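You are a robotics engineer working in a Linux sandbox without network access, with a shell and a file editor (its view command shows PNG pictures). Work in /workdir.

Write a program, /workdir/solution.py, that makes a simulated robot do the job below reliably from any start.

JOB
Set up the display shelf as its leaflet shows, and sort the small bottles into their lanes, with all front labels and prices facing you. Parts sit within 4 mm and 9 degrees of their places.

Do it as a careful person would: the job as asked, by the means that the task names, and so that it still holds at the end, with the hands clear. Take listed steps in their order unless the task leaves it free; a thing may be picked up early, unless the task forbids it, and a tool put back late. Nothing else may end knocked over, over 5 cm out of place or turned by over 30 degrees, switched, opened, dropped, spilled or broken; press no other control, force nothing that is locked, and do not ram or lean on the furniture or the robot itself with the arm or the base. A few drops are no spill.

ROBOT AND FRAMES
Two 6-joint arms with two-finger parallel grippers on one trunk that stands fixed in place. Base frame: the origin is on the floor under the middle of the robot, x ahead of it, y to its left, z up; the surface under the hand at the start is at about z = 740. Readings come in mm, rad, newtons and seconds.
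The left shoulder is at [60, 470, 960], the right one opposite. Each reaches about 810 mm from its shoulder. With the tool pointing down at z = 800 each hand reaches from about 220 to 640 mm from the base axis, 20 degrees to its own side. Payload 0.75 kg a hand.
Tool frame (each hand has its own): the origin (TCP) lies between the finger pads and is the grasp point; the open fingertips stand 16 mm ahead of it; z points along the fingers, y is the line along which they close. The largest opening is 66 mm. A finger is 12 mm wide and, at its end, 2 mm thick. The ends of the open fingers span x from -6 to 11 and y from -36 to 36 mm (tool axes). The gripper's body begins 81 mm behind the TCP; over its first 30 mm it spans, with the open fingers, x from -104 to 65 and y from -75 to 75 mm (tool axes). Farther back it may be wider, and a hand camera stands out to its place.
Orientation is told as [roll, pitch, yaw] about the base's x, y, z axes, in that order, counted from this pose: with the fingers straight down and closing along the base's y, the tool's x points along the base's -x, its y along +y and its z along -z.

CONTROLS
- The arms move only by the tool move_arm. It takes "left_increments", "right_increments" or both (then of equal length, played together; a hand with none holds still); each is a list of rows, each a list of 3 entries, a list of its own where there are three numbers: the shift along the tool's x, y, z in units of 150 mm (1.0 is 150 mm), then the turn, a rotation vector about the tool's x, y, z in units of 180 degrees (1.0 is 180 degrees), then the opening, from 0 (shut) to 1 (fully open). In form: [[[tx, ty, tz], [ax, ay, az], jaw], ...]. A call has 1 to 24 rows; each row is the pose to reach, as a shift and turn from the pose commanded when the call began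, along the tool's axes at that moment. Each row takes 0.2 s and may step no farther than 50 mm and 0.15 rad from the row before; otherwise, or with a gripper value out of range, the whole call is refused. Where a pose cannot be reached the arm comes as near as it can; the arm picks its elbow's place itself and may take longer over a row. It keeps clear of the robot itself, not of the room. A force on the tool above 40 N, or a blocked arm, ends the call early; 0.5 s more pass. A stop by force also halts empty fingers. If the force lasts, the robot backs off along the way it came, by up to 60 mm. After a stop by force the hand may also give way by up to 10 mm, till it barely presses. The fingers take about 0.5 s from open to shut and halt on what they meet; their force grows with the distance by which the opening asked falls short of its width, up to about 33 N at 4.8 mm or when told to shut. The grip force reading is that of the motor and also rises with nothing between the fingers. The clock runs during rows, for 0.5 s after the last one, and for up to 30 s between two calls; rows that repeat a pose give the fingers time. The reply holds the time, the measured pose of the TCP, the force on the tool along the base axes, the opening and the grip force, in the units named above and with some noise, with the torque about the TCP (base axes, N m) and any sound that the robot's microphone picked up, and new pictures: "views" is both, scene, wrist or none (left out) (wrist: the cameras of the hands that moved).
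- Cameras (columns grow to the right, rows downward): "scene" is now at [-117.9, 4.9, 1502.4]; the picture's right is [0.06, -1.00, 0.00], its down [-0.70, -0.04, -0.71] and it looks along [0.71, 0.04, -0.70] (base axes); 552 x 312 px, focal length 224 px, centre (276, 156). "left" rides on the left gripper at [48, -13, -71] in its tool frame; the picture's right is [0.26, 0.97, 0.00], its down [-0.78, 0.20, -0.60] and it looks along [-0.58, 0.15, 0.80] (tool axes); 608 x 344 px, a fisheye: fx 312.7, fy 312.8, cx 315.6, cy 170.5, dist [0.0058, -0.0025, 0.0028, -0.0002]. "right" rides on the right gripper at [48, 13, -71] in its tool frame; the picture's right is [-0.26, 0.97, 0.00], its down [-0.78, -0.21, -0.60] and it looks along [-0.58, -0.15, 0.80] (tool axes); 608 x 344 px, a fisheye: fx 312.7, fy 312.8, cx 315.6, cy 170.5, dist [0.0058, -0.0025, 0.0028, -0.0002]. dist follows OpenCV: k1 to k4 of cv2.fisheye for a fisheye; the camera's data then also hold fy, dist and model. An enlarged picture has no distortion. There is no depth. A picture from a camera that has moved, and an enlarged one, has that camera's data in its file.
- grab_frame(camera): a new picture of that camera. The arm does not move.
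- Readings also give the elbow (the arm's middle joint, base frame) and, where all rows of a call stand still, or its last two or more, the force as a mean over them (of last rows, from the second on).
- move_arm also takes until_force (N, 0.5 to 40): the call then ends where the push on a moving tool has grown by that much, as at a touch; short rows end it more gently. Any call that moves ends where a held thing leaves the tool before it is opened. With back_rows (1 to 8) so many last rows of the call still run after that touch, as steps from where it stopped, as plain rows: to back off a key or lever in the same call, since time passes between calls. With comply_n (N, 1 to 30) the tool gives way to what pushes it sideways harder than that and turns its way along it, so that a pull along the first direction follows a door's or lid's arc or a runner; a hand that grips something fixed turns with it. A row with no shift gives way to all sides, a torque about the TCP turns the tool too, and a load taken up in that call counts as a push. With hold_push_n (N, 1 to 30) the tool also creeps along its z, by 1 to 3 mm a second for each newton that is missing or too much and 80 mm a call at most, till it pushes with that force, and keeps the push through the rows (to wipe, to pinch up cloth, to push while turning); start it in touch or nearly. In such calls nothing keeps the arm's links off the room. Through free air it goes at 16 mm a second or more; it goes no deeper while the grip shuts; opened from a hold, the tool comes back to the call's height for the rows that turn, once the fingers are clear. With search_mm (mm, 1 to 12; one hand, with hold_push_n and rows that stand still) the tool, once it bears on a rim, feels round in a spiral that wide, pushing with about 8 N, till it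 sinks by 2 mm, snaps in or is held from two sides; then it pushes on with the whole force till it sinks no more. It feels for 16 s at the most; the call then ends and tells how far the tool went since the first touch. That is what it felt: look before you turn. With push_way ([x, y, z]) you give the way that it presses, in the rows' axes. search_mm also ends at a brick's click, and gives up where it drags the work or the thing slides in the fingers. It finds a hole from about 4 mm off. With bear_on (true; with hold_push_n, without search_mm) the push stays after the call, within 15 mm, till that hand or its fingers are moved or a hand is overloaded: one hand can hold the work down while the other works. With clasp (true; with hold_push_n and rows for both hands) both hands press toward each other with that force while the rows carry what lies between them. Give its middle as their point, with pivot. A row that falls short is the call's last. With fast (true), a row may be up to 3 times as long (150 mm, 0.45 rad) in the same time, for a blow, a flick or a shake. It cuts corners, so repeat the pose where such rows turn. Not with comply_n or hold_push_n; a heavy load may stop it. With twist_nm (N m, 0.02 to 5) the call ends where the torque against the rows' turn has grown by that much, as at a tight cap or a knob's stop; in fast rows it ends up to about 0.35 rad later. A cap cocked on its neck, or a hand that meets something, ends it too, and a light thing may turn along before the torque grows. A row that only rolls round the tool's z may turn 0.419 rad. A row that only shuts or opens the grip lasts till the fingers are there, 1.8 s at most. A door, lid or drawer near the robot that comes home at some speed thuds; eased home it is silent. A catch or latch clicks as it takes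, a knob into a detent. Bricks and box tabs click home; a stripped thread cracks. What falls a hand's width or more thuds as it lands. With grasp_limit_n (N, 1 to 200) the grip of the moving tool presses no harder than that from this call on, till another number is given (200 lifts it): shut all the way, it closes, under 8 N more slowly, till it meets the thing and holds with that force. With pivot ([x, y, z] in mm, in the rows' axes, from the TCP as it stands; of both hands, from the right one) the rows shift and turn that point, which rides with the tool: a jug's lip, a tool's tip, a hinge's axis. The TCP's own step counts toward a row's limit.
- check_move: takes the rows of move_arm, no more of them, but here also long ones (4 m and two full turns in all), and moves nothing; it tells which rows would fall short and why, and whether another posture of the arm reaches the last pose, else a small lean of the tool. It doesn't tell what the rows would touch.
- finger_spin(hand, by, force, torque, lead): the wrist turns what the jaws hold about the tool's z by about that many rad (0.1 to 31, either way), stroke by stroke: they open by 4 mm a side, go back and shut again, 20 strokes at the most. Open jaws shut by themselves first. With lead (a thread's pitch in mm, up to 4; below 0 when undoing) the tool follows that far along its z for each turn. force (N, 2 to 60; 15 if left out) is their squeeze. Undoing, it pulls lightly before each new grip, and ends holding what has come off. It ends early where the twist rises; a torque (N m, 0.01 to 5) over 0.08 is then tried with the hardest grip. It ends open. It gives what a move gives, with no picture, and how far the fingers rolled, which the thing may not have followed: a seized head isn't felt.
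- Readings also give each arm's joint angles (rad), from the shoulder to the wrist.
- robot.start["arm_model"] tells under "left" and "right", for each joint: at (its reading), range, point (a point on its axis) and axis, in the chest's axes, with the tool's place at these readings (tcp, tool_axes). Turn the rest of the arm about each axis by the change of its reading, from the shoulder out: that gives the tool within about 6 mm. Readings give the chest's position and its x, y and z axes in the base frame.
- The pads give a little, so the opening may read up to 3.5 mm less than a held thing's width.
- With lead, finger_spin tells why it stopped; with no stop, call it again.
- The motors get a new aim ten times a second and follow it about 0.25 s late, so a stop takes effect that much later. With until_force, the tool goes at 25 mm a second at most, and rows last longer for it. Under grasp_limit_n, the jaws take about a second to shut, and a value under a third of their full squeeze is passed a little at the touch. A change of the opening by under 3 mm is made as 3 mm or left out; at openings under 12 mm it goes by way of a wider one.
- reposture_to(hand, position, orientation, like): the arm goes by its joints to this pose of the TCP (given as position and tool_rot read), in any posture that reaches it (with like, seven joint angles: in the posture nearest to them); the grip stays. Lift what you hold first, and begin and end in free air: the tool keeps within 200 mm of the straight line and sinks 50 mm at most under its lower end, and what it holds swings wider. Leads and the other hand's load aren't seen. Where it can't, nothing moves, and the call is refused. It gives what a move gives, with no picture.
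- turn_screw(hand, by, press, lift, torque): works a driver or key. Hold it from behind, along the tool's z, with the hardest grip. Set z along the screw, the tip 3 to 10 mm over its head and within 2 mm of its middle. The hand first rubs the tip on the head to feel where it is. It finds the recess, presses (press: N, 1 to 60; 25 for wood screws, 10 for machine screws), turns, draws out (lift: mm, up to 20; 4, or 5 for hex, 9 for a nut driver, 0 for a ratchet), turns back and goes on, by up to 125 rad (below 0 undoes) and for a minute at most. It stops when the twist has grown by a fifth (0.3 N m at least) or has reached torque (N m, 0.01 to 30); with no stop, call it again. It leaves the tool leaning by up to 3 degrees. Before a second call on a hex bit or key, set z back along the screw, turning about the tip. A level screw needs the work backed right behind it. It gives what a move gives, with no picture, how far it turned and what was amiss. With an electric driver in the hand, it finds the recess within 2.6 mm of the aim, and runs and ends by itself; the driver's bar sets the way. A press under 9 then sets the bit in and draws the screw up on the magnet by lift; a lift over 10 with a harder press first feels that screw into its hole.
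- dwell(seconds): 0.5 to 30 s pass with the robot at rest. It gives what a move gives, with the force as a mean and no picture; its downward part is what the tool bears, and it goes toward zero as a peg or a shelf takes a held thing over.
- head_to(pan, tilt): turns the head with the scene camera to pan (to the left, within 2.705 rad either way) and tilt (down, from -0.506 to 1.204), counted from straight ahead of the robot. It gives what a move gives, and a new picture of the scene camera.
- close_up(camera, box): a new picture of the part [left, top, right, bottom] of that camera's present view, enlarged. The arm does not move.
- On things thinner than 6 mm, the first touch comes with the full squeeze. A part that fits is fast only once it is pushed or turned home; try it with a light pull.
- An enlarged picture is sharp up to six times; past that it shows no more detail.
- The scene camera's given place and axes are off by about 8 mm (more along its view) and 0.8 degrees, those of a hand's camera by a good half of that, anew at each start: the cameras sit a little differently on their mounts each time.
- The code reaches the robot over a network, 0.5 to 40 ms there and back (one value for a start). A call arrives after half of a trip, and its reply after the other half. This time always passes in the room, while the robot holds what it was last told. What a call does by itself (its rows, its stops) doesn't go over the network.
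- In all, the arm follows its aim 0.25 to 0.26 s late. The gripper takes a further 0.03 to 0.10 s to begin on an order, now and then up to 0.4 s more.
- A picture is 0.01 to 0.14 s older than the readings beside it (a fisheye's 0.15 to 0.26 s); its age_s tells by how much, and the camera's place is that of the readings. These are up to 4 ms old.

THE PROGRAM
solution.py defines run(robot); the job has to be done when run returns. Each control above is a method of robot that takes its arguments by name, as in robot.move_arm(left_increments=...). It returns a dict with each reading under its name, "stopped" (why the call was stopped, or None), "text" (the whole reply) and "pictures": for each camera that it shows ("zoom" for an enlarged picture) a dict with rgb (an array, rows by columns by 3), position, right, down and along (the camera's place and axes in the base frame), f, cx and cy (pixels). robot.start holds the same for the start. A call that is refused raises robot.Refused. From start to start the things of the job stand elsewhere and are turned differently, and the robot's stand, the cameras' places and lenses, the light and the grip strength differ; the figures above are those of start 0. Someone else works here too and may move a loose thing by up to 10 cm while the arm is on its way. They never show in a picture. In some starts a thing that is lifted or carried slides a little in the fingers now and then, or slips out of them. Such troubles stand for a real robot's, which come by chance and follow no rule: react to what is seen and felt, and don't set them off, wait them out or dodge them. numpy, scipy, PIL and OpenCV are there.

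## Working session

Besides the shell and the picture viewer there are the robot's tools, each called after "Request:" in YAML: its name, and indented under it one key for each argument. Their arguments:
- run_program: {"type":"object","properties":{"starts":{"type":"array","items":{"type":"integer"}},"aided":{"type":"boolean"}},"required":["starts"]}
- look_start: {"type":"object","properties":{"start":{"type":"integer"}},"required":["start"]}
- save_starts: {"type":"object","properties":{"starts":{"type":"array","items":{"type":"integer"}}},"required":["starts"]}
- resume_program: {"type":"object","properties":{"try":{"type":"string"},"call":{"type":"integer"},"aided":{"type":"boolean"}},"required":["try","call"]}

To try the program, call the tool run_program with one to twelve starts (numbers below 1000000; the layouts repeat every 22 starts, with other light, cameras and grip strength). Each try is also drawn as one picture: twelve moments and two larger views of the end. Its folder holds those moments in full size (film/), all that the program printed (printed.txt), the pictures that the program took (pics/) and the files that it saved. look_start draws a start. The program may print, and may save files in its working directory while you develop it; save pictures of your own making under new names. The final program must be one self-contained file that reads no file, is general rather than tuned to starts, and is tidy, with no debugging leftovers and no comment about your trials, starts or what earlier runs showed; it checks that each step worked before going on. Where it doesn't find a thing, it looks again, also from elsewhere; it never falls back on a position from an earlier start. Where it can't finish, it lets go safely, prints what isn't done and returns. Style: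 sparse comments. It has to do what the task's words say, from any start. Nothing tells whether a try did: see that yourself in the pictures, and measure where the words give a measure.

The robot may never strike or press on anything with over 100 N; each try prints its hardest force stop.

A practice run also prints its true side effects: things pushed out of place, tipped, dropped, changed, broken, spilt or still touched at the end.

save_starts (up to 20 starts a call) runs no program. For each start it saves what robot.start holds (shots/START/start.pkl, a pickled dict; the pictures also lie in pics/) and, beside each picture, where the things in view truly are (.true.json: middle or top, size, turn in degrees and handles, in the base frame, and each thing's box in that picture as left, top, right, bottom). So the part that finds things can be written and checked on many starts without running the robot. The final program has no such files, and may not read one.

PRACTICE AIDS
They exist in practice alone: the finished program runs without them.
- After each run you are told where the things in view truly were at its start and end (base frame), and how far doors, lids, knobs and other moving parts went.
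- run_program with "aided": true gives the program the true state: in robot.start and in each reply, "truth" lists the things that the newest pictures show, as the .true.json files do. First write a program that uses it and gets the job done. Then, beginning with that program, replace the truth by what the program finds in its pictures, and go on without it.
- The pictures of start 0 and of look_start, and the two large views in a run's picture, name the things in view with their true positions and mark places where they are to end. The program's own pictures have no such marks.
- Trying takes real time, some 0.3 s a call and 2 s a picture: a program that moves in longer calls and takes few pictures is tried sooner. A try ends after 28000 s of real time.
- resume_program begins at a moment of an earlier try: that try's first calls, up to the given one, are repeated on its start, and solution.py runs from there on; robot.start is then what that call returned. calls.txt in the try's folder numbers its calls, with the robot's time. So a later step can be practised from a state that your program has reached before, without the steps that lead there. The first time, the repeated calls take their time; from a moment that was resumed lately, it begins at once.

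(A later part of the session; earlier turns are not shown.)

```bash
cd /workdir && cat src/e_plan.py src/f_site.py
```

```text
# ---------------------------------------------------------------- planning

@dataclass(eq=False)
class Seat:
    """Where a part can stand: in a holder, or on the table. Its approach is a list of offsets, far to near."""
    holder: Frame
    local: np.ndarray
    approach: list
    play: np.ndarray

    @property
    def T(self):
        return self.at((0, 0, 0))

    def at(self, offset):
        return (np.eye(4) if self.holder is None else self.holder.T) @ pose(*offset) @ self.local

    def turned(self, angle):
        return Seat(self.holder, self.local @ about("z", angle), self.approach, self.play)


class Relief:
    """The height of what stands on the table, for telling where a hand can be."""
    CELL, CORNER, SIZE = 2, np.array([100, -760]), np.array([420, 820])

    def __init__(self, things):
        points = np.vstack([apply(thing.T, thing.shape.skin) for thing in things] + [[0, 0, 0]])
        heights = np.full(self.SIZE, TABLE_Z, np.float32)
        np.maximum.at(heights, self.cells(points.T), np.float32(points[:, 2]))
        heights[:(PLATFORM_EDGE - self.CORNER[0]) // self.CELL] = PLATFORM_Z
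        self.grown = {0: cv2.morphologyEx(heights, cv2.MORPH_CLOSE, np.ones((5, 5)))}

    def cells(self, points):
        return tuple(((points[k] - self.CORNER[k]) / self.CELL).astype(int).clip(0, self.SIZE[k] - 1) for k in (0, 1))

    def clears(self, poses, points, margin):
        """For each pose, whether the points that it carries keep the margin."""
        if margin not in self.grown:
            disc = cv2.getStructuringElement(cv2.MORPH_ELLIPSE, 2 * [margin // self.CELL * 2 + 1])
            self.grown[margin] = cv2.dilate(self.grown[0], disc) + margin
        cloud = (np.float32(poses[:, :3, :3]) @ np.float32(points.T) + np.float32(poses[:, :3, 3:])).transpose(1, 0, 2)
        return (cloud[2] > self.grown[margin][self.cells(cloud)]).all(1)

    def admits(self, arm, poses, points, margin):
        """The same for a hand with its forearm, where the arm can take the pose at all."""
        q, room = arm.solve(poses)
        free = (room > 0) & self.clears(poses, points, margin)
        free[free] = self.clears(poses[free], PALM.skin, margin)
        if free.any():
            fore = poses @ pose(z=-TOOL)
            fore[:, :3, :3] = swung(arm.chain.sense * q[:, 0], q[:, 1] + q[:, 2])
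            free[free] = self.clears(fore[free] @ pose(z=-FOREARM), LINK.skin, margin)
        return free


def raised(T, heights):
    return np.array([pose(z=height) @ T for height in heights])


def roadmap(arm, start, goal, level):
    """Poses to pass by: round the start, and scattered along the way, toward the robot and above."""
    rng, ends = np.random.default_rng(2), arm.solve(np.array([start, goal]))[0]
    vias = [pose(*shift) @ start for shift in itertools.product((0, -30, -170), range(-110, 111, 22), (20, 50))]
    for share in rng.uniform(-0.1, 1.1, 90).clip(0, 1):
        via = arm.chain.forward(ends[0] + share * (ends[1] - ends[0]))[2]
        if level:
            via = about("z", yaw_of(via @ inv(goal))) @ goal
        via[:3, 3] = start[:3, 3] + share * (goal - start)[:3, 3] + rng.uniform((-240, -90, 10), (30, 90, 220))
        vias.append(via)
    return vias


def find_path(arm, start, goal, points, relief, margin, level=False):
    """Straight moves from above the start to above the goal, by a best-first search that checks its edges late."""
    heights = np.arange(0, 226, 15)
    nodes = np.vstack([raised(start, heights), raised(goal, heights), roadmap(arm, start, goal, level)])
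    rise, drop = np.full((2, len(nodes)), np.inf)
    rise[:len(heights)] = drop[len(heights):2 * len(heights)] = heights + 60 * (heights > 0)
    usable = relief.admits(arm, nodes, points, margin)
    nodes, rise, drop = nodes[usable], rise[usable], drop[usable]
    if np.isinf(rise.min(initial=np.inf) + drop.min(initial=np.inf)):
        return None
    q, (distance, angle) = arm.solve(nodes)[0], apart(nodes[:, None], nodes)
    length = distance + 130 * angle
    costs = np.where(np.abs(q[:, None] - q).max(2) < 3.6, length + 120, np.inf)
    ahead = np.minimum((length + 120 + drop).min(1), drop)
    edges, reached = np.where(np.eye(len(nodes)), rise + ahead, np.inf), {}
    for _ in range(1500):
        last, node = np.unravel_index(edges.argmin(), edges.shape)
        spent, edges[last, node] = edges[last, node] - ahead[node], np.inf
        if np.isinf(spent):
            break
        poses = between(nodes[last], nodes[node], np.linspace(0, 1, int(length[last, node] / 12) + 3))
        if (relief.admits(arm, poses[2::5], points, margin).all() and relief.admits(arm, poses, points, margin).all()
                and np.abs(np.diff(arm.solve(poses)[0], axis=0)).max() < 0.3):
            reached[node] = reached.get(last, []) + [nodes[node]]
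            if np.isfinite(drop[node]):
                return reached[node]
            edges[node] = spent + costs[node] + ahead
            edges[:, list(reached)] = np.inf
    return None


def approach_opening(kind, grasp=np.eye(4)):
    return kind.thickness + (11 + 2 * round(abs(grasp[0, 3])) if kind.cap is None else 24)


def reach_costs(arm, leeway, T, grasps, heights):
    """What each grasp costs at a pose, by the room that it leaves the joints there and on the way up."""
    room = np.array([arm.solve(lifted @ grasps)[1] for lifted in raised(T, heights)])
    least = room[:2].min(0) + leeway
    return np.where(least > 0.02, 0.1 / np.maximum(least, 0.02), np.inf) + 0.3 * (room < 0).sum(0)


def grasp_cost(arm, kind, T, grasp, relief, eye, held):
    """The extra cost of a tight spot and of hiding the part from an eye; infinite if the hand would touch."""
    opening = approach_opening(kind, grasp)
    closing = finger_shape(opening if kind.cap is None else kind.thickness + 8)
    own = kind.shape.distance(apply(grasp, np.vstack([PALM.skin, closing.skin]))).min()
    poses, fingers = raised(T @ grasp, (0, 20)), finger_shape(opening).skin
    for margin, cost in ((14, 0), (8, 0.4), (4, 1), (2, 2.5), (0, 5))[:5 if held else 4 * (own > 1.2)]:
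        if relief.admits(arm, poses, fingers, margin).all():
            corners = apply(T, kind.shape.corners)
            sights = corners + unit(eye - corners) * np.arange(20, 330, 15)[:, None, None]
            hidden = PALM.distance(apply(inv(poses[0]), sights).reshape(-1, 3)).reshape(-1, 8).min(0) < 0
            return cost + 1.6 * hidden.mean()
    return np.inf


def carry_path(arm, kind, start, hold, seat, relief, margin):
    points = np.vstack([finger_shape(kind.thickness).skin, apply(inv(hold), kind.shape.skin)])
    return find_path(arm, start, seat.at(seat.approach[0]) @ hold, points, relief, margin, level=True)


@dataclass
class Hop:
    """One hand's carry of a part to a seat."""
    part: Frame
    arm: Arm
    grasp: np.ndarray
    seat: Seat
    cost: float


def plan_hop(arms, part, goals, relays, relief, eye):
    """The first hop of the cheapest way to one of the goals, with up to two changes of grip on relay seats.

    A table holds the cost of each grasp of each arm at each place; an entry is checked once a best way uses it.
    """
    kind, seats, held = part.kind, [None] + goals + relays, [arm.held is part for arm in arms]
    present = [inv(part.local) if any(held) else kind.holds[0]]
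    grasps, holds = np.vstack([kind.grasps, present]), np.vstack([kind.holds, present])
    places = [(part.T, grasps, (0, 30) if kind.cap is None else (0, 48))]
    places += [(seat.T, holds, (0, seat.approach[0][2])) for seat in seats[1:]]
    leeway = np.r_[0 * kind.costs, 0.02]
    costs = np.array([[reach_costs(arm, leeway, *place) for arm in arms] for place in places]) + np.r_[kind.costs / 2, 0]
    if any(held):
        costs[0] = np.inf
    costs[0, :, -1] = np.where(held, 0, np.inf)
    costs, anew = costs.reshape(len(places), -1), np.tile(np.r_[0 * kind.costs, np.inf], len(arms))
    detours = np.array([apart(T, part.T)[0] + apart(T, goals[0].T)[0] for T, _, _ in places]) / 500
    checked, tried = np.isinf(costs) | (costs == 0), 0
    while tried < 25:
        holding, stages = [costs[0]], []
        for _ in range(3):
            stages.append((holding[-1] + costs).min(1) + detours + 4)
            holding.append((stages[-1][:, None] + costs)[1 + len(goals):].min(0, initial=np.inf) + anew)
        totals = np.array(stages)[:, 1:1 + len(goals)]
        if np.isinf(totals.min()):
            break
        last, place = np.add(np.unravel_index(totals.argmin(), totals.shape), (0, 1))
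        used = []
        for stage in range(last, -1, -1):
            choice = (holding[stage] + costs[place]).argmin()
            used.append((place, choice))
            place = stage and (stages[stage - 1] + costs[:, choice])[1 + len(goals):].argmin() + 1 + len(goals)
            used.append((place, choice))
        place, choice = next((pair for pair in used[::-1] if not checked[pair]), used[-2])
        side, k = divmod(choice, len(grasps))
        T, poses, _ = places[place]
        if not checked[place, choice]:
            same = choice - k + np.flatnonzero((poses == poses[k]).all((1, 2)))
            costs[place, same] += grasp_cost(arms[side], kind, T, poses[k], relief, eye, anew[choice] > 0)
            checked[place, same] = True
        elif carry_path(arms[side], kind, part.T @ grasps[k], holds[k], seats[place], relief, 8 if any(held) else 12):
            return Hop(part, arms[side], grasps[k], seats[place], totals.min())
        elif any(held):
            costs[place, choice], tried = np.inf, tried + 1
        else:
            costs[0, np.tile(apart(grasps, grasps[k])[1] < 20 * DEG, len(arms))] += 0.4
            costs[0, choice], tried = np.inf, tried + 1
    return None


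# ---------------------------------------------------------------- what stands where

UPRIGHT = spread(1, 1, 0.02, 0.005, 0.005, 1)
SLOT_PLAY, BOTTLE_PLAY = spread(0.7, 0.7, 0.2, 0.1, 3, 0.6), spread(300, 300, 0.3, 0.1, 0.1, 300)
SLOT_APPROACH = [(0, 0, 30), (0, 0, 15)]
ROUND_TURNS = np.arange(-180, 180, 1.5) * DEG


class Part(Frame):
    """A loose thing of the job. Its doubt is how unsure the turn of a round one is."""

    def __init__(self, belief, kind, local, sigma, parent=None):
        super().__init__(belief, local, sigma, parent, kind.shape, kind.name)
        self.kind, self.doubt, self.origin = kind, np.pi, None


def turns_on(z, degrees):
    return [pose(z=z) @ about("z", angle * DEG) for angle in degrees]


def inside_any(things, shape, T):
    middle = apply(T, shape.corners.mean(0))
    spots = [(apply(inv(thing.T), middle), thing.shape) for thing in things]
    return any(((spot > other.low - 8) & (spot < other.high + 8)).all() for spot, other in spots)


class Site:
    """The estimate of the work place, and the looks that keep it up to date."""

    def __init__(self, robot):
        self.robot, self.belief = robot, Belief()
        self.arms = [Arm(robot, side, self.belief) for side in ("left", "right")]
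        self.lenses = dict(robot.start["pictures"], **robot.head_to(pan=0.08, tilt=0.82)["pictures"])
        self.camera = Frame(self.belief, camera_pose(self.lenses["scene"]), spread(6, 6, 10, 0.6, 0.6, 0.6), name="scene")
        self.fixtures, self.parts, self.order, self.bare = {}, [], None, []

    def things(self, but=None):
        return [thing for thing in [*self.fixtures.values(), *self.parts] if thing is not but]

    def bodies(self, camera, but=None):
        found = [(thing.shape, thing.T) for thing in self.things(but)]
        for arm in self.arms:
            found += [(arm.hand.shape, arm.hand.T)] + ([] if camera is arm.camera else arm.bodies())
        return found

    def landmarks(self):
        return [fixture for name, fixture in self.fixtures.items() if name == "shelf" or name in STANDS]

    def lacks(self, kind):
        return sum(part.kind is kind for part in self.parts) < STOCK.count(kind)

    def close_up(self, camera, box):
        picture = self.robot.close_up(camera=camera.name, box=[int(round(side)) for side in box])["pictures"]["zoom"]
        return Shot(picture, camera)

    def scene_box(self, points):
        whole = Shot(self.lenses["scene"], self.camera)
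        pixels = whole.pixels(apply(inv(self.camera.T), points))
        size = whole.size * np.clip((np.ptp(pixels, axis=0) / whole.size).max(), 1 / 6, 1)
        return np.clip((pixels.min(0) + pixels.max(0) - size) / 2, 0, whole.size - size), size

    def scene_shot(self, *things, border=12):
        points = np.vstack([apply(thing.T, thing.shape.skin[::3]) for thing in things])
        corner, size = self.scene_box(np.vstack([points + border, points - border]))
        self.camera.loosen(spread(0.08, 0.08, 0.15, 0.006, 0.006, 0.006))
        return self.close_up(self.camera, np.r_[corner, corner + size])

    def closer(self, view, *things):
        return self.scene_shot(*things, border=25) if view.camera is self.camera else view

    def hand_shot(self, arm):
        """A wide view past the fingers; the pause lets the camera's delay pass."""
        time.sleep(0.25)
        lens = self.lenses[arm.side]
        box = np.array([-0.74, -0.32, 0.74, -0.14]) * lens["f"] + 2 * [lens["cx"], lens["cy"]]
        return self.close_up(arm.camera, box)

    def hand_look(self, arm):
        """A hand's picture, after it has corrected that hand's pose by the landmarks in it."""
        shot = self.hand_shot(arm)
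        if self.landmarks():
            self.fit(shot, self.landmarks(), 0.55)
        return shot

    def overview(self):
        """One picture of the whole table, joined from four enlarged ones."""
        corner, size = self.scene_box(np.array(list(itertools.product((300, 760), (-480, 660), (720, 930)))))
        tiles = [self.close_up(self.camera, np.r_[corner + size * 0.49 * at, corner + size * (0.51 + 0.49 * at)])
                 for at in np.array([(0, 0), (1, 0), (0, 1), (1, 1)])]
        first = tiles[0]
        joined = np.full((*(first.size[::-1] * 1.94).astype(int), 3), np.nan, np.float32)
        for tile in tiles:
            scale = first.f / tile.f
            placed = cv2.warpAffine(tile.rgb, np.c_[np.eye(2) * scale, first.centre - tile.centre * scale],
                                    joined.shape[1::-1], borderValue=3 * [np.nan])
            both = np.isfinite(joined + placed)
            joined = np.where(np.isnan(joined), placed * (joined[both].sum() + 1) / (placed[both].sum() + 1), joined)
        cx, cy = first.centre + 0.5
        return Shot(dict(rgb=np.nan_to_num(joined), f=first.f, cx=cx, cy=cy), self.camera)

    def fit(self, shot, things, least=0.45):
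        return fit(shot, things, lambda: self.bodies(shot.camera), least)

    def surface(self, shot, part):
        return shot.surface([(part.shape, part.T)] + self.bodies(shot.camera, part))

    def spot(self, shots, part, wider, centre=np.eye(4), least=0.45):
        """Fits a part to pictures, if need be ever farther from its estimate. None means that it is hidden."""
        before, best, kept = self.belief.save(), 0.0, None
        others = [other for other in self.parts if other is not part]
        for reach, needed in ((0, least), (1, 0.55), (3, 0.6)):
            part.loosen(wider * reach, centre)
            shares = [share for share in [self.fit(shot, [part], 0.52) for shot in shots] if share is not None]
            if not reach:
                views = len(shares)
            if not views:
                return None
            share = sum(shares) / max(views, len(shares))
            if share > max(needed, best + 0.03 * reach) and all(apart(other.T, part.T)[0] > 15 for other in others):
                best, kept = share, self.belief.save()
            self.belief.restore(before)
            if best > 0.92 - 0.2 * reach:
                break
        if kept:
            self.belief.restore(kept)
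            for shot in shots if part.kind.round else []:
                self.read_label(shot, part)
        return bool(kept)

    def read_label(self, shot, part):
        """Turns a round bottle's estimate as its label shows, weighed against what was known."""
        points, tone = self.surface(shot, part)
        square = (unit(points * (1, 1, 0)) * unit(apply(inv(part.T), shot.camera.T[:3, 3]) - points)).sum(1) > 0.2
        odds = label_odds(part.shape, points[square], tone[square], ROUND_TURNS)
        odds *= np.exp(-0.5 * (ROUND_TURNS / part.doubt) ** 2) + 1e-4
        turn = ROUND_TURNS[odds.argmax()]
        part.spin(turn)
        part.doubt = max(np.sqrt(np.average(2 - 2 * np.cos(ROUND_TURNS - turn), weights=odds)), 4 * DEG)

    def read_price(self, shot, ticket):
        """Turns a ticket's estimate round unless its printed side is where the picture has it."""
        points, tone = self.surface(shot, ticket)
        price = tone[(np.abs(points[:, 1:] - (0, 23.5)) < (24, 7.5)).all(1)].mean(1)
        if len(price) > 30 and (price.std() > 0.15) != (apply(inv(ticket.T), shot.camera.T[:3, 3])[0] < 0):
            ticket.spin(np.pi)

    def search(self, view):
        """Looks in a view for all that is not found yet; tells whether everything now is."""
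        if "shelf" not in self.fixtures:
            self.find_fixture(view, "shelf", SHELF, SHELF, range(-42, 43, 3))
        if "leaflet" not in self.fixtures:
            self.find_leaflet(view)
        self.find_bottles(view)
        for name in STANDS:
            if name not in self.fixtures:
                self.find_stand(view, name)
        if view.camera is self.camera:
            self.find_bare_table(view)
        return {"shelf", "leaflet", *STANDS} <= set(self.fixtures) and not any(map(self.lacks, STOCK))

    def find_fixture(self, view, name, looks, shape, degrees):
        for _, T in detect(view, looks, turns_on(TABLE_Z, degrees), 10):
            if not inside_any(self.fixtures.values(), shape, T):
                before = self.belief.save()
                fixture = self.fixtures[name] = Frame(self.belief, T, UPRIGHT * (12, 12, 1, 1, 1, 6), None, shape, name)
                self.fit(view, [fixture], 0.3)
                fixture.loosen(UPRIGHT)
                shot = self.closer(view, fixture)
                if (self.fit(shot, [fixture]) or 0) > 0.55:
                    return shot
                del self.fixtures[name]
                self.belief.restore(before)
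        return None

    def find_leaflet(self, view):
        """Finds the leaflet, and reads the order of the lanes from its plan."""
        shot = self.find_fixture(view, "leaflet", LEAFLET, LEAFLET, range(-30, 31, 3))
        if shot:
            page = inv(shot.camera.T) @ self.fixtures["leaflet"].T @ LEAFLET_PAGE
            cell = np.array([(0, y, z + row) for y in range(-8, 9) for z in range(-5, 6) for row in PLAN_ROWS])
            lanes = [shot.colours(shot.pixels(apply(page, cell + (0, y, 0)))).mean(0) for y in PLAN_LANES]
            tops = [np.average([colour for _, colour in kind.shape.lofts[:2]], 0, (3, 1)) for kind in BOTTLES]
            misses = log_colour(np.array(lanes))[:, None] - log_colour(np.array(tops))
            self.order = linear_sum_assignment(misses.var(2) + 0.1 * misses.mean(2) ** 2)[1]

    def find_stand(self, view, name):
        _, _, kinds, slots = STANDS[name]
        bare = stand_shape(*STANDS[name])
        plates = [loft for x, y in slots for loft in moved(kinds[0].shape.lofts, x, y, STAND_FLOOR)]
        looks = Shape(*bare.lofts, *plates) if len(set(kinds)) == 1 else bare
        filled = Shape(*bare.lofts, *((rings, None) for rings, _ in plates), slack=bare.slack)
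        shot = self.find_fixture(view, name, looks, filled, np.arange(-90, 90, 500 / bare.high[1]))
        if shot:
            stand = self.fixtures[name]
            stand.shape, slots = bare, [pose(x, y, STAND_FLOOR) for x, y in slots]
            bodies = [(kinds[0].shape, stand.T @ slot) for slot in slots]
            faces = [shot.surface([body] + bodies + [(bare, stand.T)]) for body in bodies]
            order = linear_sum_assignment([[colour_misfit(kind.shape, *face) for kind in kinds] for face in faces])[1]
            parts = [Part(self.belief, kinds[k], slot, SLOT_PLAY, stand) for slot, k in zip(slots, order)]
            self.parts += parts
            for part in parts:
                if not self.spot([shot], part, SLOT_PLAY):
                    self.parts.remove(part)
                elif part.kind in TICKETS:
                    self.read_price(shot, part)

    def find_bottles(self, view):
        known, rests = len(self.parts), turns_on(TABLE_Z + TRAY_FLOOR, range(0, 360, 30))
        places = [(kind, *place) for kind in BOTTLES if self.lacks(kind) for place in detect(view, kind.shape, rests, 5)]
        for least in (0.66, 0.56):
            for kind, _, T in sorted(places, key=lambda place: -place[1]):
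                if self.lacks(kind) and not inside_any(self.parts, kind.shape, T):
                    poses = [T @ turn for turn in turns_on(0, (0,) if kind.round else range(0, 360, 60))]
                    self.try_part(view, kind, poses, spread(7, 7, 0.5, 0.02, 0.02, 1 if kind.round else 18), least)
        found = self.parts[known:]
        for part in found:
            group = [other for other in found if apart(other.T, part.T)[0] < 220]
            if len(group) > 4 and not inside_any(self.fixtures.values(), TRAY, part.T):
                feet = np.array([other.T[:2, 3] for other in group])
                across = np.linalg.svd(feet - feet.mean(0))[2][1]
                T = pose(*feet.mean(0), TABLE_Z) @ about("z", np.arctan2(across[1], across[0]))
                tray = Frame(self.belief, T, UPRIGHT * (5, 5, 1, 1, 1, 3), None, TRAY, f"tray {len(self.fixtures)}")
                self.fixtures[tray.name] = tray
                self.fit(self.closer(view, tray), [tray], 0.3)
        for part in found:
            self.parts.remove(part)
            turns = turns_on(self.floor_at(part.T) - part.T[2, 3], (0,) if part.kind.round else (0, 180))
            self.try_part(view, part.kind, [part.T @ turn for turn in turns], spread(4, 4, 0.5, 0.02, 0.02, 6), 0.5)

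    def floor_at(self, T):
        for fixture in self.fixtures.values():
            spot, shape = (inv(fixture.T) @ T)[:2, 3], fixture.shape
            if shape in (TRAY, SHELF) and ((spot > shape.low[:2]) & (spot < shape.high[:2])).all():
                return TABLE_Z + (TRAY_FLOOR if shape is TRAY else DECK)
        return TABLE_Z

    def try_part(self, view, kind, poses, sigma, least):
        """Adds a part at the best of some rough poses, if enough of its edges show there."""
        before = self.belief.save()
        part = Part(self.belief, kind, poses[0], sigma)
        self.parts.append(part)
        shot, outcomes = self.closer(view, part), []
        start = self.belief.save()
        for T in poses:
            part.reset(T, sigma)
            share = self.fit(shot, [part]) or 0
            if share > least and not inside_any(self.parts[:-1], kind.shape, part.T):
                outcomes.append((share - 0.5 * colour_misfit(kind.shape, *self.surface(shot, part)), self.belief.save()))
            self.belief.restore(start)
        if not outcomes:
            self.parts.remove(part)
            return self.belief.restore(before)
        self.belief.restore(max(outcomes, key=lambda outcome: outcome[0])[1])
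        if kind.round:
            self.read_label(shot, part)

    def find_bare_table(self, view):
        """Places before the shelf that show the table's wood all round."""
        places = np.array(list(itertools.product(range(230, 351, 20), range(-300, 301, 20), [TABLE_Z])))
        patch = np.array(list(itertools.product(range(-40, 41, 10), range(-40, 41, 10), [0])))
        pixels = view.pixels(apply(inv(view.camera.T), places[:, None] + patch))
        wood = likeness(view.colours(pixels, balanced(view.rgb)), WOOD) > 0.15
        self.bare = places[wood.mean(1) > 0.9]
```

```bash
cd /workdir && cat src/b_models.py src/b_products.py; cat dev/debug.py dev/ed.py build.sh ev.sh seg.sh last.sh
```

```text
# ---------------------------------------------------------------- models of the things
# A thing's own axes: origin under its middle, front toward -x, y to the left, z up.
# The shelf's origin lies on the table under the middle of the guard's slot.

WOOD, CARD, SLATE, WHITE = (150, 116, 86), (146, 112, 80), (84, 92, 106), (228, 224, 222)
GREY, GLASS, RED, BLACK = (150, 150, 152), (196, 200, 206), (196, 44, 42), (4, 4, 4)
TEAL, AMBER, MINT, SOOT = (20, 120, 130), (225, 150, 20), (180, 220, 200), (62, 70, 64)
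CREAM, STEEL, PURPLE, GREEN, BROWN = (240, 212, 175), (80, 92, 94), (135, 80, 190), (105, 130, 55), (85, 62, 48)

LANE, DECK, STAND_FLOOR, TRAY_FLOOR, SLOT_DEPTH = 78.0, 16.6, 8.1, 4.0, 12.0
LANES = LANE * np.array([1.5, 0.5, -0.5, -1.5])
TICKET_X, DIVIDER_X, BOTTLE_XS = -25.0, 86.8, (134.7, 86.8, 38.9)
FINGER_X = 3.6
DOWN = about("y", np.pi)


def pocket(x, y, width, length, floor, colour):
    """A slot along y with a lead-in; width and length are halves of its inside."""
    top, wall, bevel = floor + SLOT_DEPTH - 0.1, 3.15, 1.25
    return moved(paired("x", block(width, width + wall, -length - wall, length + wall, floor, top, colour,
                                   (bevel, 0, 0, 0, 3)))
                 + paired("y", block(-width, width, length, length + wall, floor, top, colour, (0, 0, bevel, 0, 3))),
                 x, y)


def shelf_shape():
    lofts = [block(-34.6, 173.3, -167.4, 167.4, 1.1, DECK, SLATE), block(168.1, 171.6, -154.1, 154.1, DECK, 51.1, SLATE)]
    lofts += paired("y", block(9.2, 171.6, 154.1, 157.8, DECK, 51.1, SLATE),
                    block(-2.5, 2.5, 162.0, 166.2, DECK, 42.5, WHITE, (0, 0, 1.85, 0, 3)),
                    *paired("x", block(2.5, 9.1, 154.0, 166.2, DECK, 42.5, WHITE, (1.85, 0, 0, 0, 3))))
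    lofts += paired("x", block(2.5, 5.65, -154.0, 154.0, DECK, 24.5, WHITE, (1.4, 0, 0, 0, 2.5)))
    for y in LANES:
        lofts += pocket(TICKET_X, y, 2.45, 32.55, DECK, WHITE)
        right, left = (-154.1 if y < -LANE else y - 36.55), (154.1 if y > LANE else y + 36.55)
        bevel = (0, 0, 1.4 * (y > -LANE), 1.4 * (y < LANE), 2.5)
        lofts += [block(x0, x1, right, left, DECK, 28.5, WHITE, bevel) for x0, x1 in ((6.1, 15.1), (158.8, 168.1))]
    return Shape(*lofts)


def stand_shape(depth, width, kinds, slots):
    lofts = [block(-depth, depth, -width, width, 0, STAND_FLOOR, GREY)]
    for x, y in slots:
        lofts += pocket(x, y, 3.0, kinds[0].shape.high[1] + 1, STAND_FLOOR, GREY)
    return Shape(*lofts, slack=0.3)


def tray_shape(depth=81.0, width=134.0, height=24.0):
    return Shape(block(-depth, depth, -width, width, 0, TRAY_FLOOR, CARD),
                 *paired("x", block(depth - 3, depth, -width, width, 0, height, CARD)),
                 *paired("y", block(-depth, depth, width - 3, width, 0, height, CARD)), slack=1.0)


def slab(length, height, low_radius, top_radius, colour):
    outline = []
    for k, radius in enumerate((low_radius, low_radius, top_radius, top_radius)):
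        y, z = (length / 2 - radius) * (1, -1, -1, 1)[k], (radius, height - radius)[k > 1]
        for angle in -np.pi / 2 * (k + np.linspace(0, 1, 2 + int(radius ** 0.6))):
            outline.append((y + radius * np.cos(angle), z + radius * np.sin(angle)))
    return [[(x, y, z) for y, z in outline] for x in (-2, 2)], colour


def turned(colour, *sections):
    """A loft through sections: (z, radius) or (z, half depth, half width, y of the middle, squareness)."""
    angles = np.arange(20) * np.pi / 10
    rings = []
    for z, depth, *rest in sections:
        width, middle, power = rest or (depth, 0, 2)
        x, y = np.cos(angles), np.sin(angles)
        size = (np.abs(x) ** power + np.abs(y) ** power) ** (-1 / power)
        rings.append(np.c_[depth * x * size, middle + width * y * size, np.full(len(x), z)])
    return rings, colour


@functools.lru_cache(maxsize=64)
def finger_shape(opening):
    y = opening / 2
    tip, waist = rect(-1.4, 8.7, y - 0.1, y + 0.9, 15.8), rect(-16.0, 17.05, y + 3.9, y + 20.05, -26.05)
    root = [waist, rect(-27, 32, y + 6, y + 26, -44), rect(-29, 34, y + 7, y + 30, -54), rect(-22, 28, y + 7, y + 30, -76)]
    return Shape(*paired("y", ([tip, waist], BLACK), (root, None)))


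PALM = Shape(block(-24, 26, -78, 78, -102, -74), block(-36, 36, -36, 36, -225, -102), block(36, 66, -28, 28, -100, -66),
             ([rect(-116, -58, -24, 24, -102), rect(-116, -30, -24, 24, -124), rect(-80, -30, -24, 24, -148)], None))
LINK = Shape(block(-45, 45, -40, 40, -35, 335))
PLATFORM_EDGE, PLATFORM_Z = 130, 895
SHELF, TRAY = shelf_shape(), tray_shape()
LEAFLET_PAGE = pose(z=6) @ about("y", 28.5 * DEG)
PLAN_LANES, PLAN_ROWS = (-62.5, -88, -113.5, -139), (36, 51.5, 67)
LEAFLET = Shape((apply(LEAFLET_PAGE, block(0, 2, -210, 210, 0, 297)[0]), WHITE),
                (apply(LEAFLET_PAGE, block(-0.2, 0, -155, -46, 12, 80)[0]), (70, 70, 76)), slack=1.5)


@dataclass(eq=False)
class Kind:
    """A sort of part: how it looks, the hand's poses for taking it, and the holds that these end in."""
    name: str
    shape: Shape
    grasps: np.ndarray
    holds: np.ndarray
    costs: np.ndarray
    thickness: float
    mass: float
    reversible: bool = False
    cap: np.ndarray = None

    @property
    def round(self):
        return abs(self.shape.high[0] - self.shape.high[1]) < 1


def plate(name, outline, mass, offsets, depths, most_lean=12, reversible=False):
    """Plates are pinched from the top edge. A hand that leans out of their plane first tips them in their slot."""
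    shape, grasps, holds, costs = Shape(outline, slack=0.25, shading=0.6), [], [], []
    leans = [(lean, pose(z=6) @ about("y", np.clip(lean, -9, 9) * DEG) @ pose(z=-6), lean - np.clip(lean, -9, 9))
             for lean in range(-most_lean, most_lean + 1, 3)]
    for offset, depth, tilt, spin in itertools.product(offsets, depths, range(-70, 71, 10), (-90, 90)):
        spot = pose(0, offset, shape.high[2] - depth)
        tool = about("x", tilt * DEG) @ about("z", spin * DEG) @ DOWN @ pose(-FINGER_X, 0, -7)
        for lean, tipped, rest in leans:
            grasps.append(tipped @ spot @ about("y", rest * DEG) @ tool)
            holds.append(spot @ tool)
            costs.append((offset / 70) ** 2 + (tilt / 55) ** 2 + (lean / 8) ** 2 + abs(lean) / 8 + (max(depths) - depth) / 6)
    return Kind(name, shape, np.array(grasps), np.array(holds), np.array(costs), 4.0, mass, reversible)


def bottle(name, cap, thickness, lofts, labels, lettering, spins=range(0, 360, 15)):
    """Bottles are held by the cap, whose middle is given, with the tool spun round it and tilted."""
    grasps, costs = [], []
    for spin, tilt in itertools.product(spins, (-35, -20, 0, 15, 28, 38, 46, 54, 62, 70)):
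        grasps.append(pose(*cap) @ about("z", spin * DEG) @ about("y", -tilt * DEG) @ DOWN @ pose(-FINGER_X, 0, -7))
        costs.append((tilt / 50) ** 2)
    shape = Shape(*lofts, labels=labels, lettering=lettering, slack=0.4, shading=0.3)
    return Kind(name, shape, np.array(grasps), np.array(grasps), np.array(costs), thickness, 0.22, cap=np.array(cap, float))


DIVIDER = plate("divider", slab(160, 55, 2, 14.5, RED), 0.04, (-50, -25, 0, 25, 50), (12, 24), reversible=True)
GUARD = plate("front guard", slab(322, 40, 0.5, 0.5, GLASS), 0.06, range(-140, 141, 28), (10, 15), 24, reversible=True)
TICKETS = [plate(name + " ticket", slab(64, 46, 0.5, 0.5, colour), 0.015, (-18, 0, 18), (11, 18))
           for name, colour in (("toilet cleaner", (35, 115, 120)), ("bathroom cleaner", (205, 140, 40)),
                                ("bleach", (150, 205, 155)), ("floor cleaner", (225, 212, 188)))]
STANDS = {"divider stand": (44.8, 95.3, [DIVIDER] * 3, [(-34, 0), (0, 0), (34, 0)]),
          "ticket stand": (44.6, 94.9, TICKETS, list(itertools.product((-24, 24), (-48, 48)))),
          "guard stand": (25.0, 174.4, [GUARD], [(0, 0)])}

BOTTLES = [
    bottle(
        "toilet cleaner", (0, 8.8, 140), 24,
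        [turned(TEAL, (0, 16.1, 25.4, 0, 3.5), (5, 18.3, 28, 0, 3.5), (50, 18.7, 29.2, 0, 3.5), (93, 18.9, 28.8, 0, 3.5),
                (116, 15.6, 19.6, 11.1, 2.6), (130, 12.3, 14.3, 14.1, 2.3), (134.6, 9, 9, 9.6, 2)),
         turned(CREAM, (134.6, 12.2, 12.2, 8.8, 2), (145, 12, 12, 8.8, 2), (153, 8.3, 8.9, 7.6, 2), (168, 4, 4.6, -8, 2))],
        [(-41, 52, 22.5, 89, (215, 190, 145)), (131, 229, 10.5, 87, (215, 190, 145))], [],
        spins=[a + b for a in (90, 270) for b in range(-45, 46, 15)]),
    bottle(
        "bathroom cleaner", (0, 0, 158), 28,
        [turned(AMBER, (0, 15.6, 27.6, 0, 3.7), (5, 18.5, 29.3, 0, 3.7), (31.7, 16.5, 27.2, 0, 3.7),
                (112.8, 17, 26.8, 0, 3.7), (122.9, 18.5, 28.5, 0, 3.7), (136, 18.1, 28, 0, 3.7), (143, 17.3, 20, 0, 2.6),
                (147.7, 13)),
         turned(STEEL, (147.7, 14.7), (170, 13))],
        [(-56, 56, 25, 85, SOOT), (-56, 56, 85, 115, (185, 210, 180)), (127, 233, 26, 109, SOOT)],
        [(-45, 45, 64, 79, (120, 125, 120)), (139, 221, 33, 50, (190, 185, 180))]),
    bottle(
        "bleach", (0, 0, 174), 25.5,
        [turned(MINT, (0, 20.2), (5, 23.1), (79.5, 23.1), (97.1, 17.8), (109.4, 17.7), (120.8, 23.5), (142.6, 23.2),
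                (152, 19.2), (163.6, 11.2)),
         turned(PURPLE, (163.6, 12.8), (186, 12.8))],
        [(0, 360, 21.5, 73, BROWN)],
        [(-38, 38, 52.5, 60, (165, 150, 135)), (-24, 24, 27, 31.5, (100, 110, 85)), (61, 116, 39, 65, (215, 210, 200)),
         (68, 109, 45.5, 61, (135, 130, 125)), (133, 176, 28, 67, (112, 94, 80)), (182, 218, 28, 67, (112, 94, 80)),
         (241, 286, 29, 66, (112, 94, 80))]),
    bottle(
        "floor cleaner", (0, 3.8, 161), 24,
        [turned(WHITE, (0, 14.2, 25.9, 0, 4.7), (7, 20.2, 31.5, 0, 4.7), (126, 20.3, 32.5, 0, 4.7),
                (141, 18.2, 26.8, 1.8, 4.7), (148, 14.6, 14.7, 3.5, 2), (152.2, 9.7, 9.7, 3.8, 2)),
         turned(GREEN, (152.2, 12, 12, 3.8, 2), (171, 12, 12, 3.8, 2))],
        [(-52, 23, 82.5, 108, (105, 125, 65))], [(29, 52, 47, 108, (125, 122, 115)), (128, 151, 47, 108, (125, 122, 115))])]
STOCK = [DIVIDER] * 3 + [GUARD] + TICKETS + BOTTLES * 3


# ================================================================ dev only
import pickle, traceback, os, sys
np.set_printoptions(suppress=True, precision=1, linewidth=200)
_LOG = open('log.txt', 'w', buffering=1); _S = dict(n=0, t=0., truth=[], shots=0, site=None, t0=time.time())
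os.makedirs('snap', exist_ok=True)
def dbg(*a): print('[%d %.0f]' % (_S['n'], _S['t']), *a, file=_LOG)
def six(T): return np.r_[T[:3, 3], turn_of(T) / DEG]
class Spy:
    def __init__(s, r): s.r, s.start, s.Refused = r, r.start, r.Refused
    def __getattr__(s, name):
        def call(**k):
            _S['n'] += 1
            r = getattr(s.r, name)(**k); _S['t'] = r.get('time', _S['t']); _S['last'] = r
            if r.get('truth'): _S['truth'] = r['truth']
            if r.get('stopped') or any(w in r['text'] for w in ('reach', 'sound', 'thud', 'heard')): dbg('TEXT', r['stopped'], [l for l in r['text'].split('\n') if not l.startswith(('left_', 'right_', 'chest', 'head', 'time'))])
            return r
        return call
def true_err(part):
    c = apply(part.T, (0, 0, part.shape.high[2] / 2)); w = part.name.split()
    ts = [t for t in _S['truth'] if w[0] in t['name'] and ('ticket' in t['name']) == ('ticket' in part.name)]
    if not ts: return ''
    t = min(ts, key=lambda t: norm(c - t['centre']))
    if norm(c - t['centre']) > 25: return ''
    return 'est-true %s yaw %.0f tilt %.0f/%s' % (c - t['centre'], (yaw_of(part.T) / DEG - t['yaw'] - 90 + 180) % 360 - 180, lean_of(part.T) / DEG, t.get('tilt'))
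def _wrap(cls, name, after=None, before=None):
    f = getattr(cls, name)
    def g(*a, **k):
        c = before(*a, **k) if before else None
        r = f(*a, **k)
        if after: after(c, r, *a, **k)
        return r
    setattr(cls, name, g)
def _snap(shot):
    s = _S['site']
    if s is None or not hasattr(shot, 'id'): return
    fr = list(s.fixtures.values()) + s.parts
    pickle.dump(dict(f=shot.f, centre=shot.centre, cam=shot.camera.T, name=shot.camera.name, things=[(t.name, t.T) for t in fr], truth=_S['truth'], q={a.side: (a.hand.q, a.way, a.camera.local, a.shoulder) for a in s.arms},
        arms=[(a.side, a.hand.T, a.width, [T for _, T in a.bodies()], fr.index(a.held) if a.held in fr else None) for a in s.arms]), open('snap/%d.pkl' % shot.id, 'wb'))
def _shot(c, shot, site, *a, **k):
    _S['site'] = site; shot.id = _S['n'] if shot.size[0] < 700 else 10000 + _S['n']
    cv2.imwrite('snap/%d.png' % shot.id, shot.rgb[..., ::-1].astype(np.uint8)); _snap(shot)
_wrap(Site, 'close_up', _shot); _wrap(Site, 'overview', _shot)
_fit = fit
def fit(shot, things, bodies, least, keep=True):
    A = inv(shot.camera.T) @ things[0].T; C = shot.camera.T; t = time.process_time()
    r = _fit(shot, things, bodies, least)
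    d = six(inv(A) @ inv(shot.camera.T) @ things[0].T) if len(things) == 1 else six(inv(C) @ shot.camera.T)
    if keep:
        dbg('   fit', shot.camera.name, things[0].name if len(things) == 1 else '%d things' % len(things), r and round(r, 2), *(['FAIL'] if r is None or r < least else [d]), true_err(things[0]) if isinstance(things[0], Part) else '', '%.1fs' % (time.process_time() - t))
        _snap(shot)
    return r
def _go(c, r, arm, goal, pace=1., free=True, **k):
    dbg('      go', arm.side, goal[:3, 3].round(), 'err', arm.hand.T[:3, 3] - goal[:3, 3], turn_of(arm.hand.T @ inv(goal)) / DEG, 'w', arm.width, '' if free else 'F%s' % _S['last'].get(arm.side + '_force'))
_wrap(Arm, 'go', _go)
_wrap(Arm, 'grip', lambda c, r, arm, o, *a, **k: dbg('   grip', arm.side, o, arm.width, _S['last'].get(arm.side + '_finger_force'), 'shift', six(inv(c) @ arm.hand.T)), lambda arm, *a, **k: arm.hand.T)
_wrap(Handler, 'pick', None, lambda job, arm, part, grasp: dbg('PICK', arm.side, part.name, six(part.T).round(), 'tool z', (part.T @ grasp)[:3, 2].round(2).tolist(), 'x', (part.T @ grasp)[:3, 0].round(2).tolist(), 'at', grasp[:3, 3].round(), 'room %.2f' % arm.solve((part.T @ grasp)[None])[1][0]))
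_wrap(Handler, 'carry', None, lambda job, arm, seat: dbg('CARRY', arm.side, arm.held.name, six(seat.T).round()))
_wrap(Handler, 'put', None, lambda job, arm, seat: dbg('  put'))
_wrap(Handler, 'look_at_held', lambda L, r, job, arm: (apart(L, arm.held.local)[0] > 4 or apart(L, arm.held.local)[1] > .05) and dbg('SLID', six(inv(L) @ arm.held.local)), lambda job, arm: arm.held.local)
_wrap(Handler, 'release', lambda p, r, job, arm, seat: dbg('DONE', p.name, six(inv(seat.T) @ p.T), true_err(p), 'wall %.0f cpu %.0f' % (time.time() - _S['t0'], time.process_time())),
      lambda job, arm, seat: dbg('   release', foot_error(arm.held, seat).ravel(), six(inv(seat.T) @ arm.held.T)[3:]) or arm.held)
_wrap(Job, 'plan', lambda t, h, job, step, part: dbg('  plan', part.name, h and round(h.cost, 1), '%.1fs' % (time.process_time() - t)), lambda *a: time.process_time())
_wrap(Site, 'read_label', lambda y, r, s, shot, p: dbg('   label %.0f doubt %.0f' % ((yaw_of(p.T) - y) / DEG, p.doubt / DEG)), lambda s, shot, p: yaw_of(p.T))
_wrap(Site, 'search', lambda c, r, s, v: dbg('SEARCH', v.id, r, len(s.fixtures), {k.name for k in STOCK if s.lacks(k)}, s.order))
def _rev(c, r, job):
    dbg('REVIEW', ' '.join('%s' % (s.part and '%.1f/%.0f' % min((apart(s.part.T @ pose(z=s.part.shape.high[2] / 2), e.T @ pose(z=s.part.shape.high[2] / 2))[0].round(1), apart(s.part.T, e.T)[1] / DEG) for e in s.both_ways([s.seat]))) for s in job.steps), 'shelf', six(job.site.fixtures['shelf'].T))
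_wrap(Job, 'review', _rev)
_print = print
def print(*a, **k):
    if 'file' not in k: dbg('PRINT', *a)
    if 'file' in k or not str(a[0]).startswith('Trouble'): _print(*(str(x)[:2000 if k else 150] for x in a), **k)
_run = run
def run(robot):
    try: _run(Spy(robot))
    except Exception: dbg(traceback.format_exc()); _print(traceback.format_exc()[-400:])
import sys
def sub(f,*pairs):
    s=open('/workdir/'+f).read()
    for a,b in zip(pairs[::2],pairs[1::2]):
        assert s.count(a)==1,(f,s.count(a),a); s=s.replace(a,b)
    open('/workdir/'+f,'w').write(s)
def cut(f,a,b,new):
    s=open('/workdir/'+f).read(); i=s.index(a); j=s.index(b,i+1) if b else len(s)
    open('/workdir/'+f,'w').write(s[:i]+new+s[j:])
#!/bin/bash
# build.sh [extra files...]  -> solution.py
cd /workdir; cat src/[a-y]_*.py "$@" > solution.py; python3 -c "import ast;ast.parse(open('solution.py').read())"; wc -l solution.py
#!/bin/bash
# ev.sh RUN [pattern]
grep -E "${2:-SEARCH|PICK|SLID|DONE|PRINT|TEXT|REVIEW|Trace|Error}" /workdir/runs/$1/log.txt | sed -E 's/ +/ /g; s/\[ /[/g; s/\. / /g; s/\.\]/]/g; s/ wall.*//' | cut -c1-${3:-170}
#!/bin/bash
# seg.sh RUN from to [grep -v pattern]
awk -v a=$2 -v b=$3 '{n=substr($1,2)+0} n>=a&&n<=b' /workdir/runs/$1/log.txt | grep -vE "${4:-zzz}" | sed -E 's/^\[([0-9]+) [0-9]+\]/\1/; s/ +/ /g; s/\[ /[/g; s/\. / /g; s/\.? ?\]/]/g; s/ wall.*//; s/ [0-9.]+s$//; s/-0([] ])/0\1/g; s/([[ -])0\./\1./g; s/ cleaner//; s/est-true/e/' | cut -c1-${5:-150}
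#!/bin/bash
# last.sh RUN from to : like seg.sh, but one line per look (all shares + final error)
/workdir/seg.sh $1 $2 $3 "things|plan" 200 | awk '$2=="fit"{ for(i=4;i<=NF;i++) if($i ~ /^(-?\.[0-9]+|None|0|1\.0)$/){sh=$i;break}; s=s" "substr($3,1,1)sh; n=$1; if(c++<2){e=$0; if(!sub(/.* e \[/,"e [",e)) e=""}; next} {if(s){print n s,e; s="";c=0}; print} END{if(s)print n s,e}' | cut -c1-${4:-120}
```

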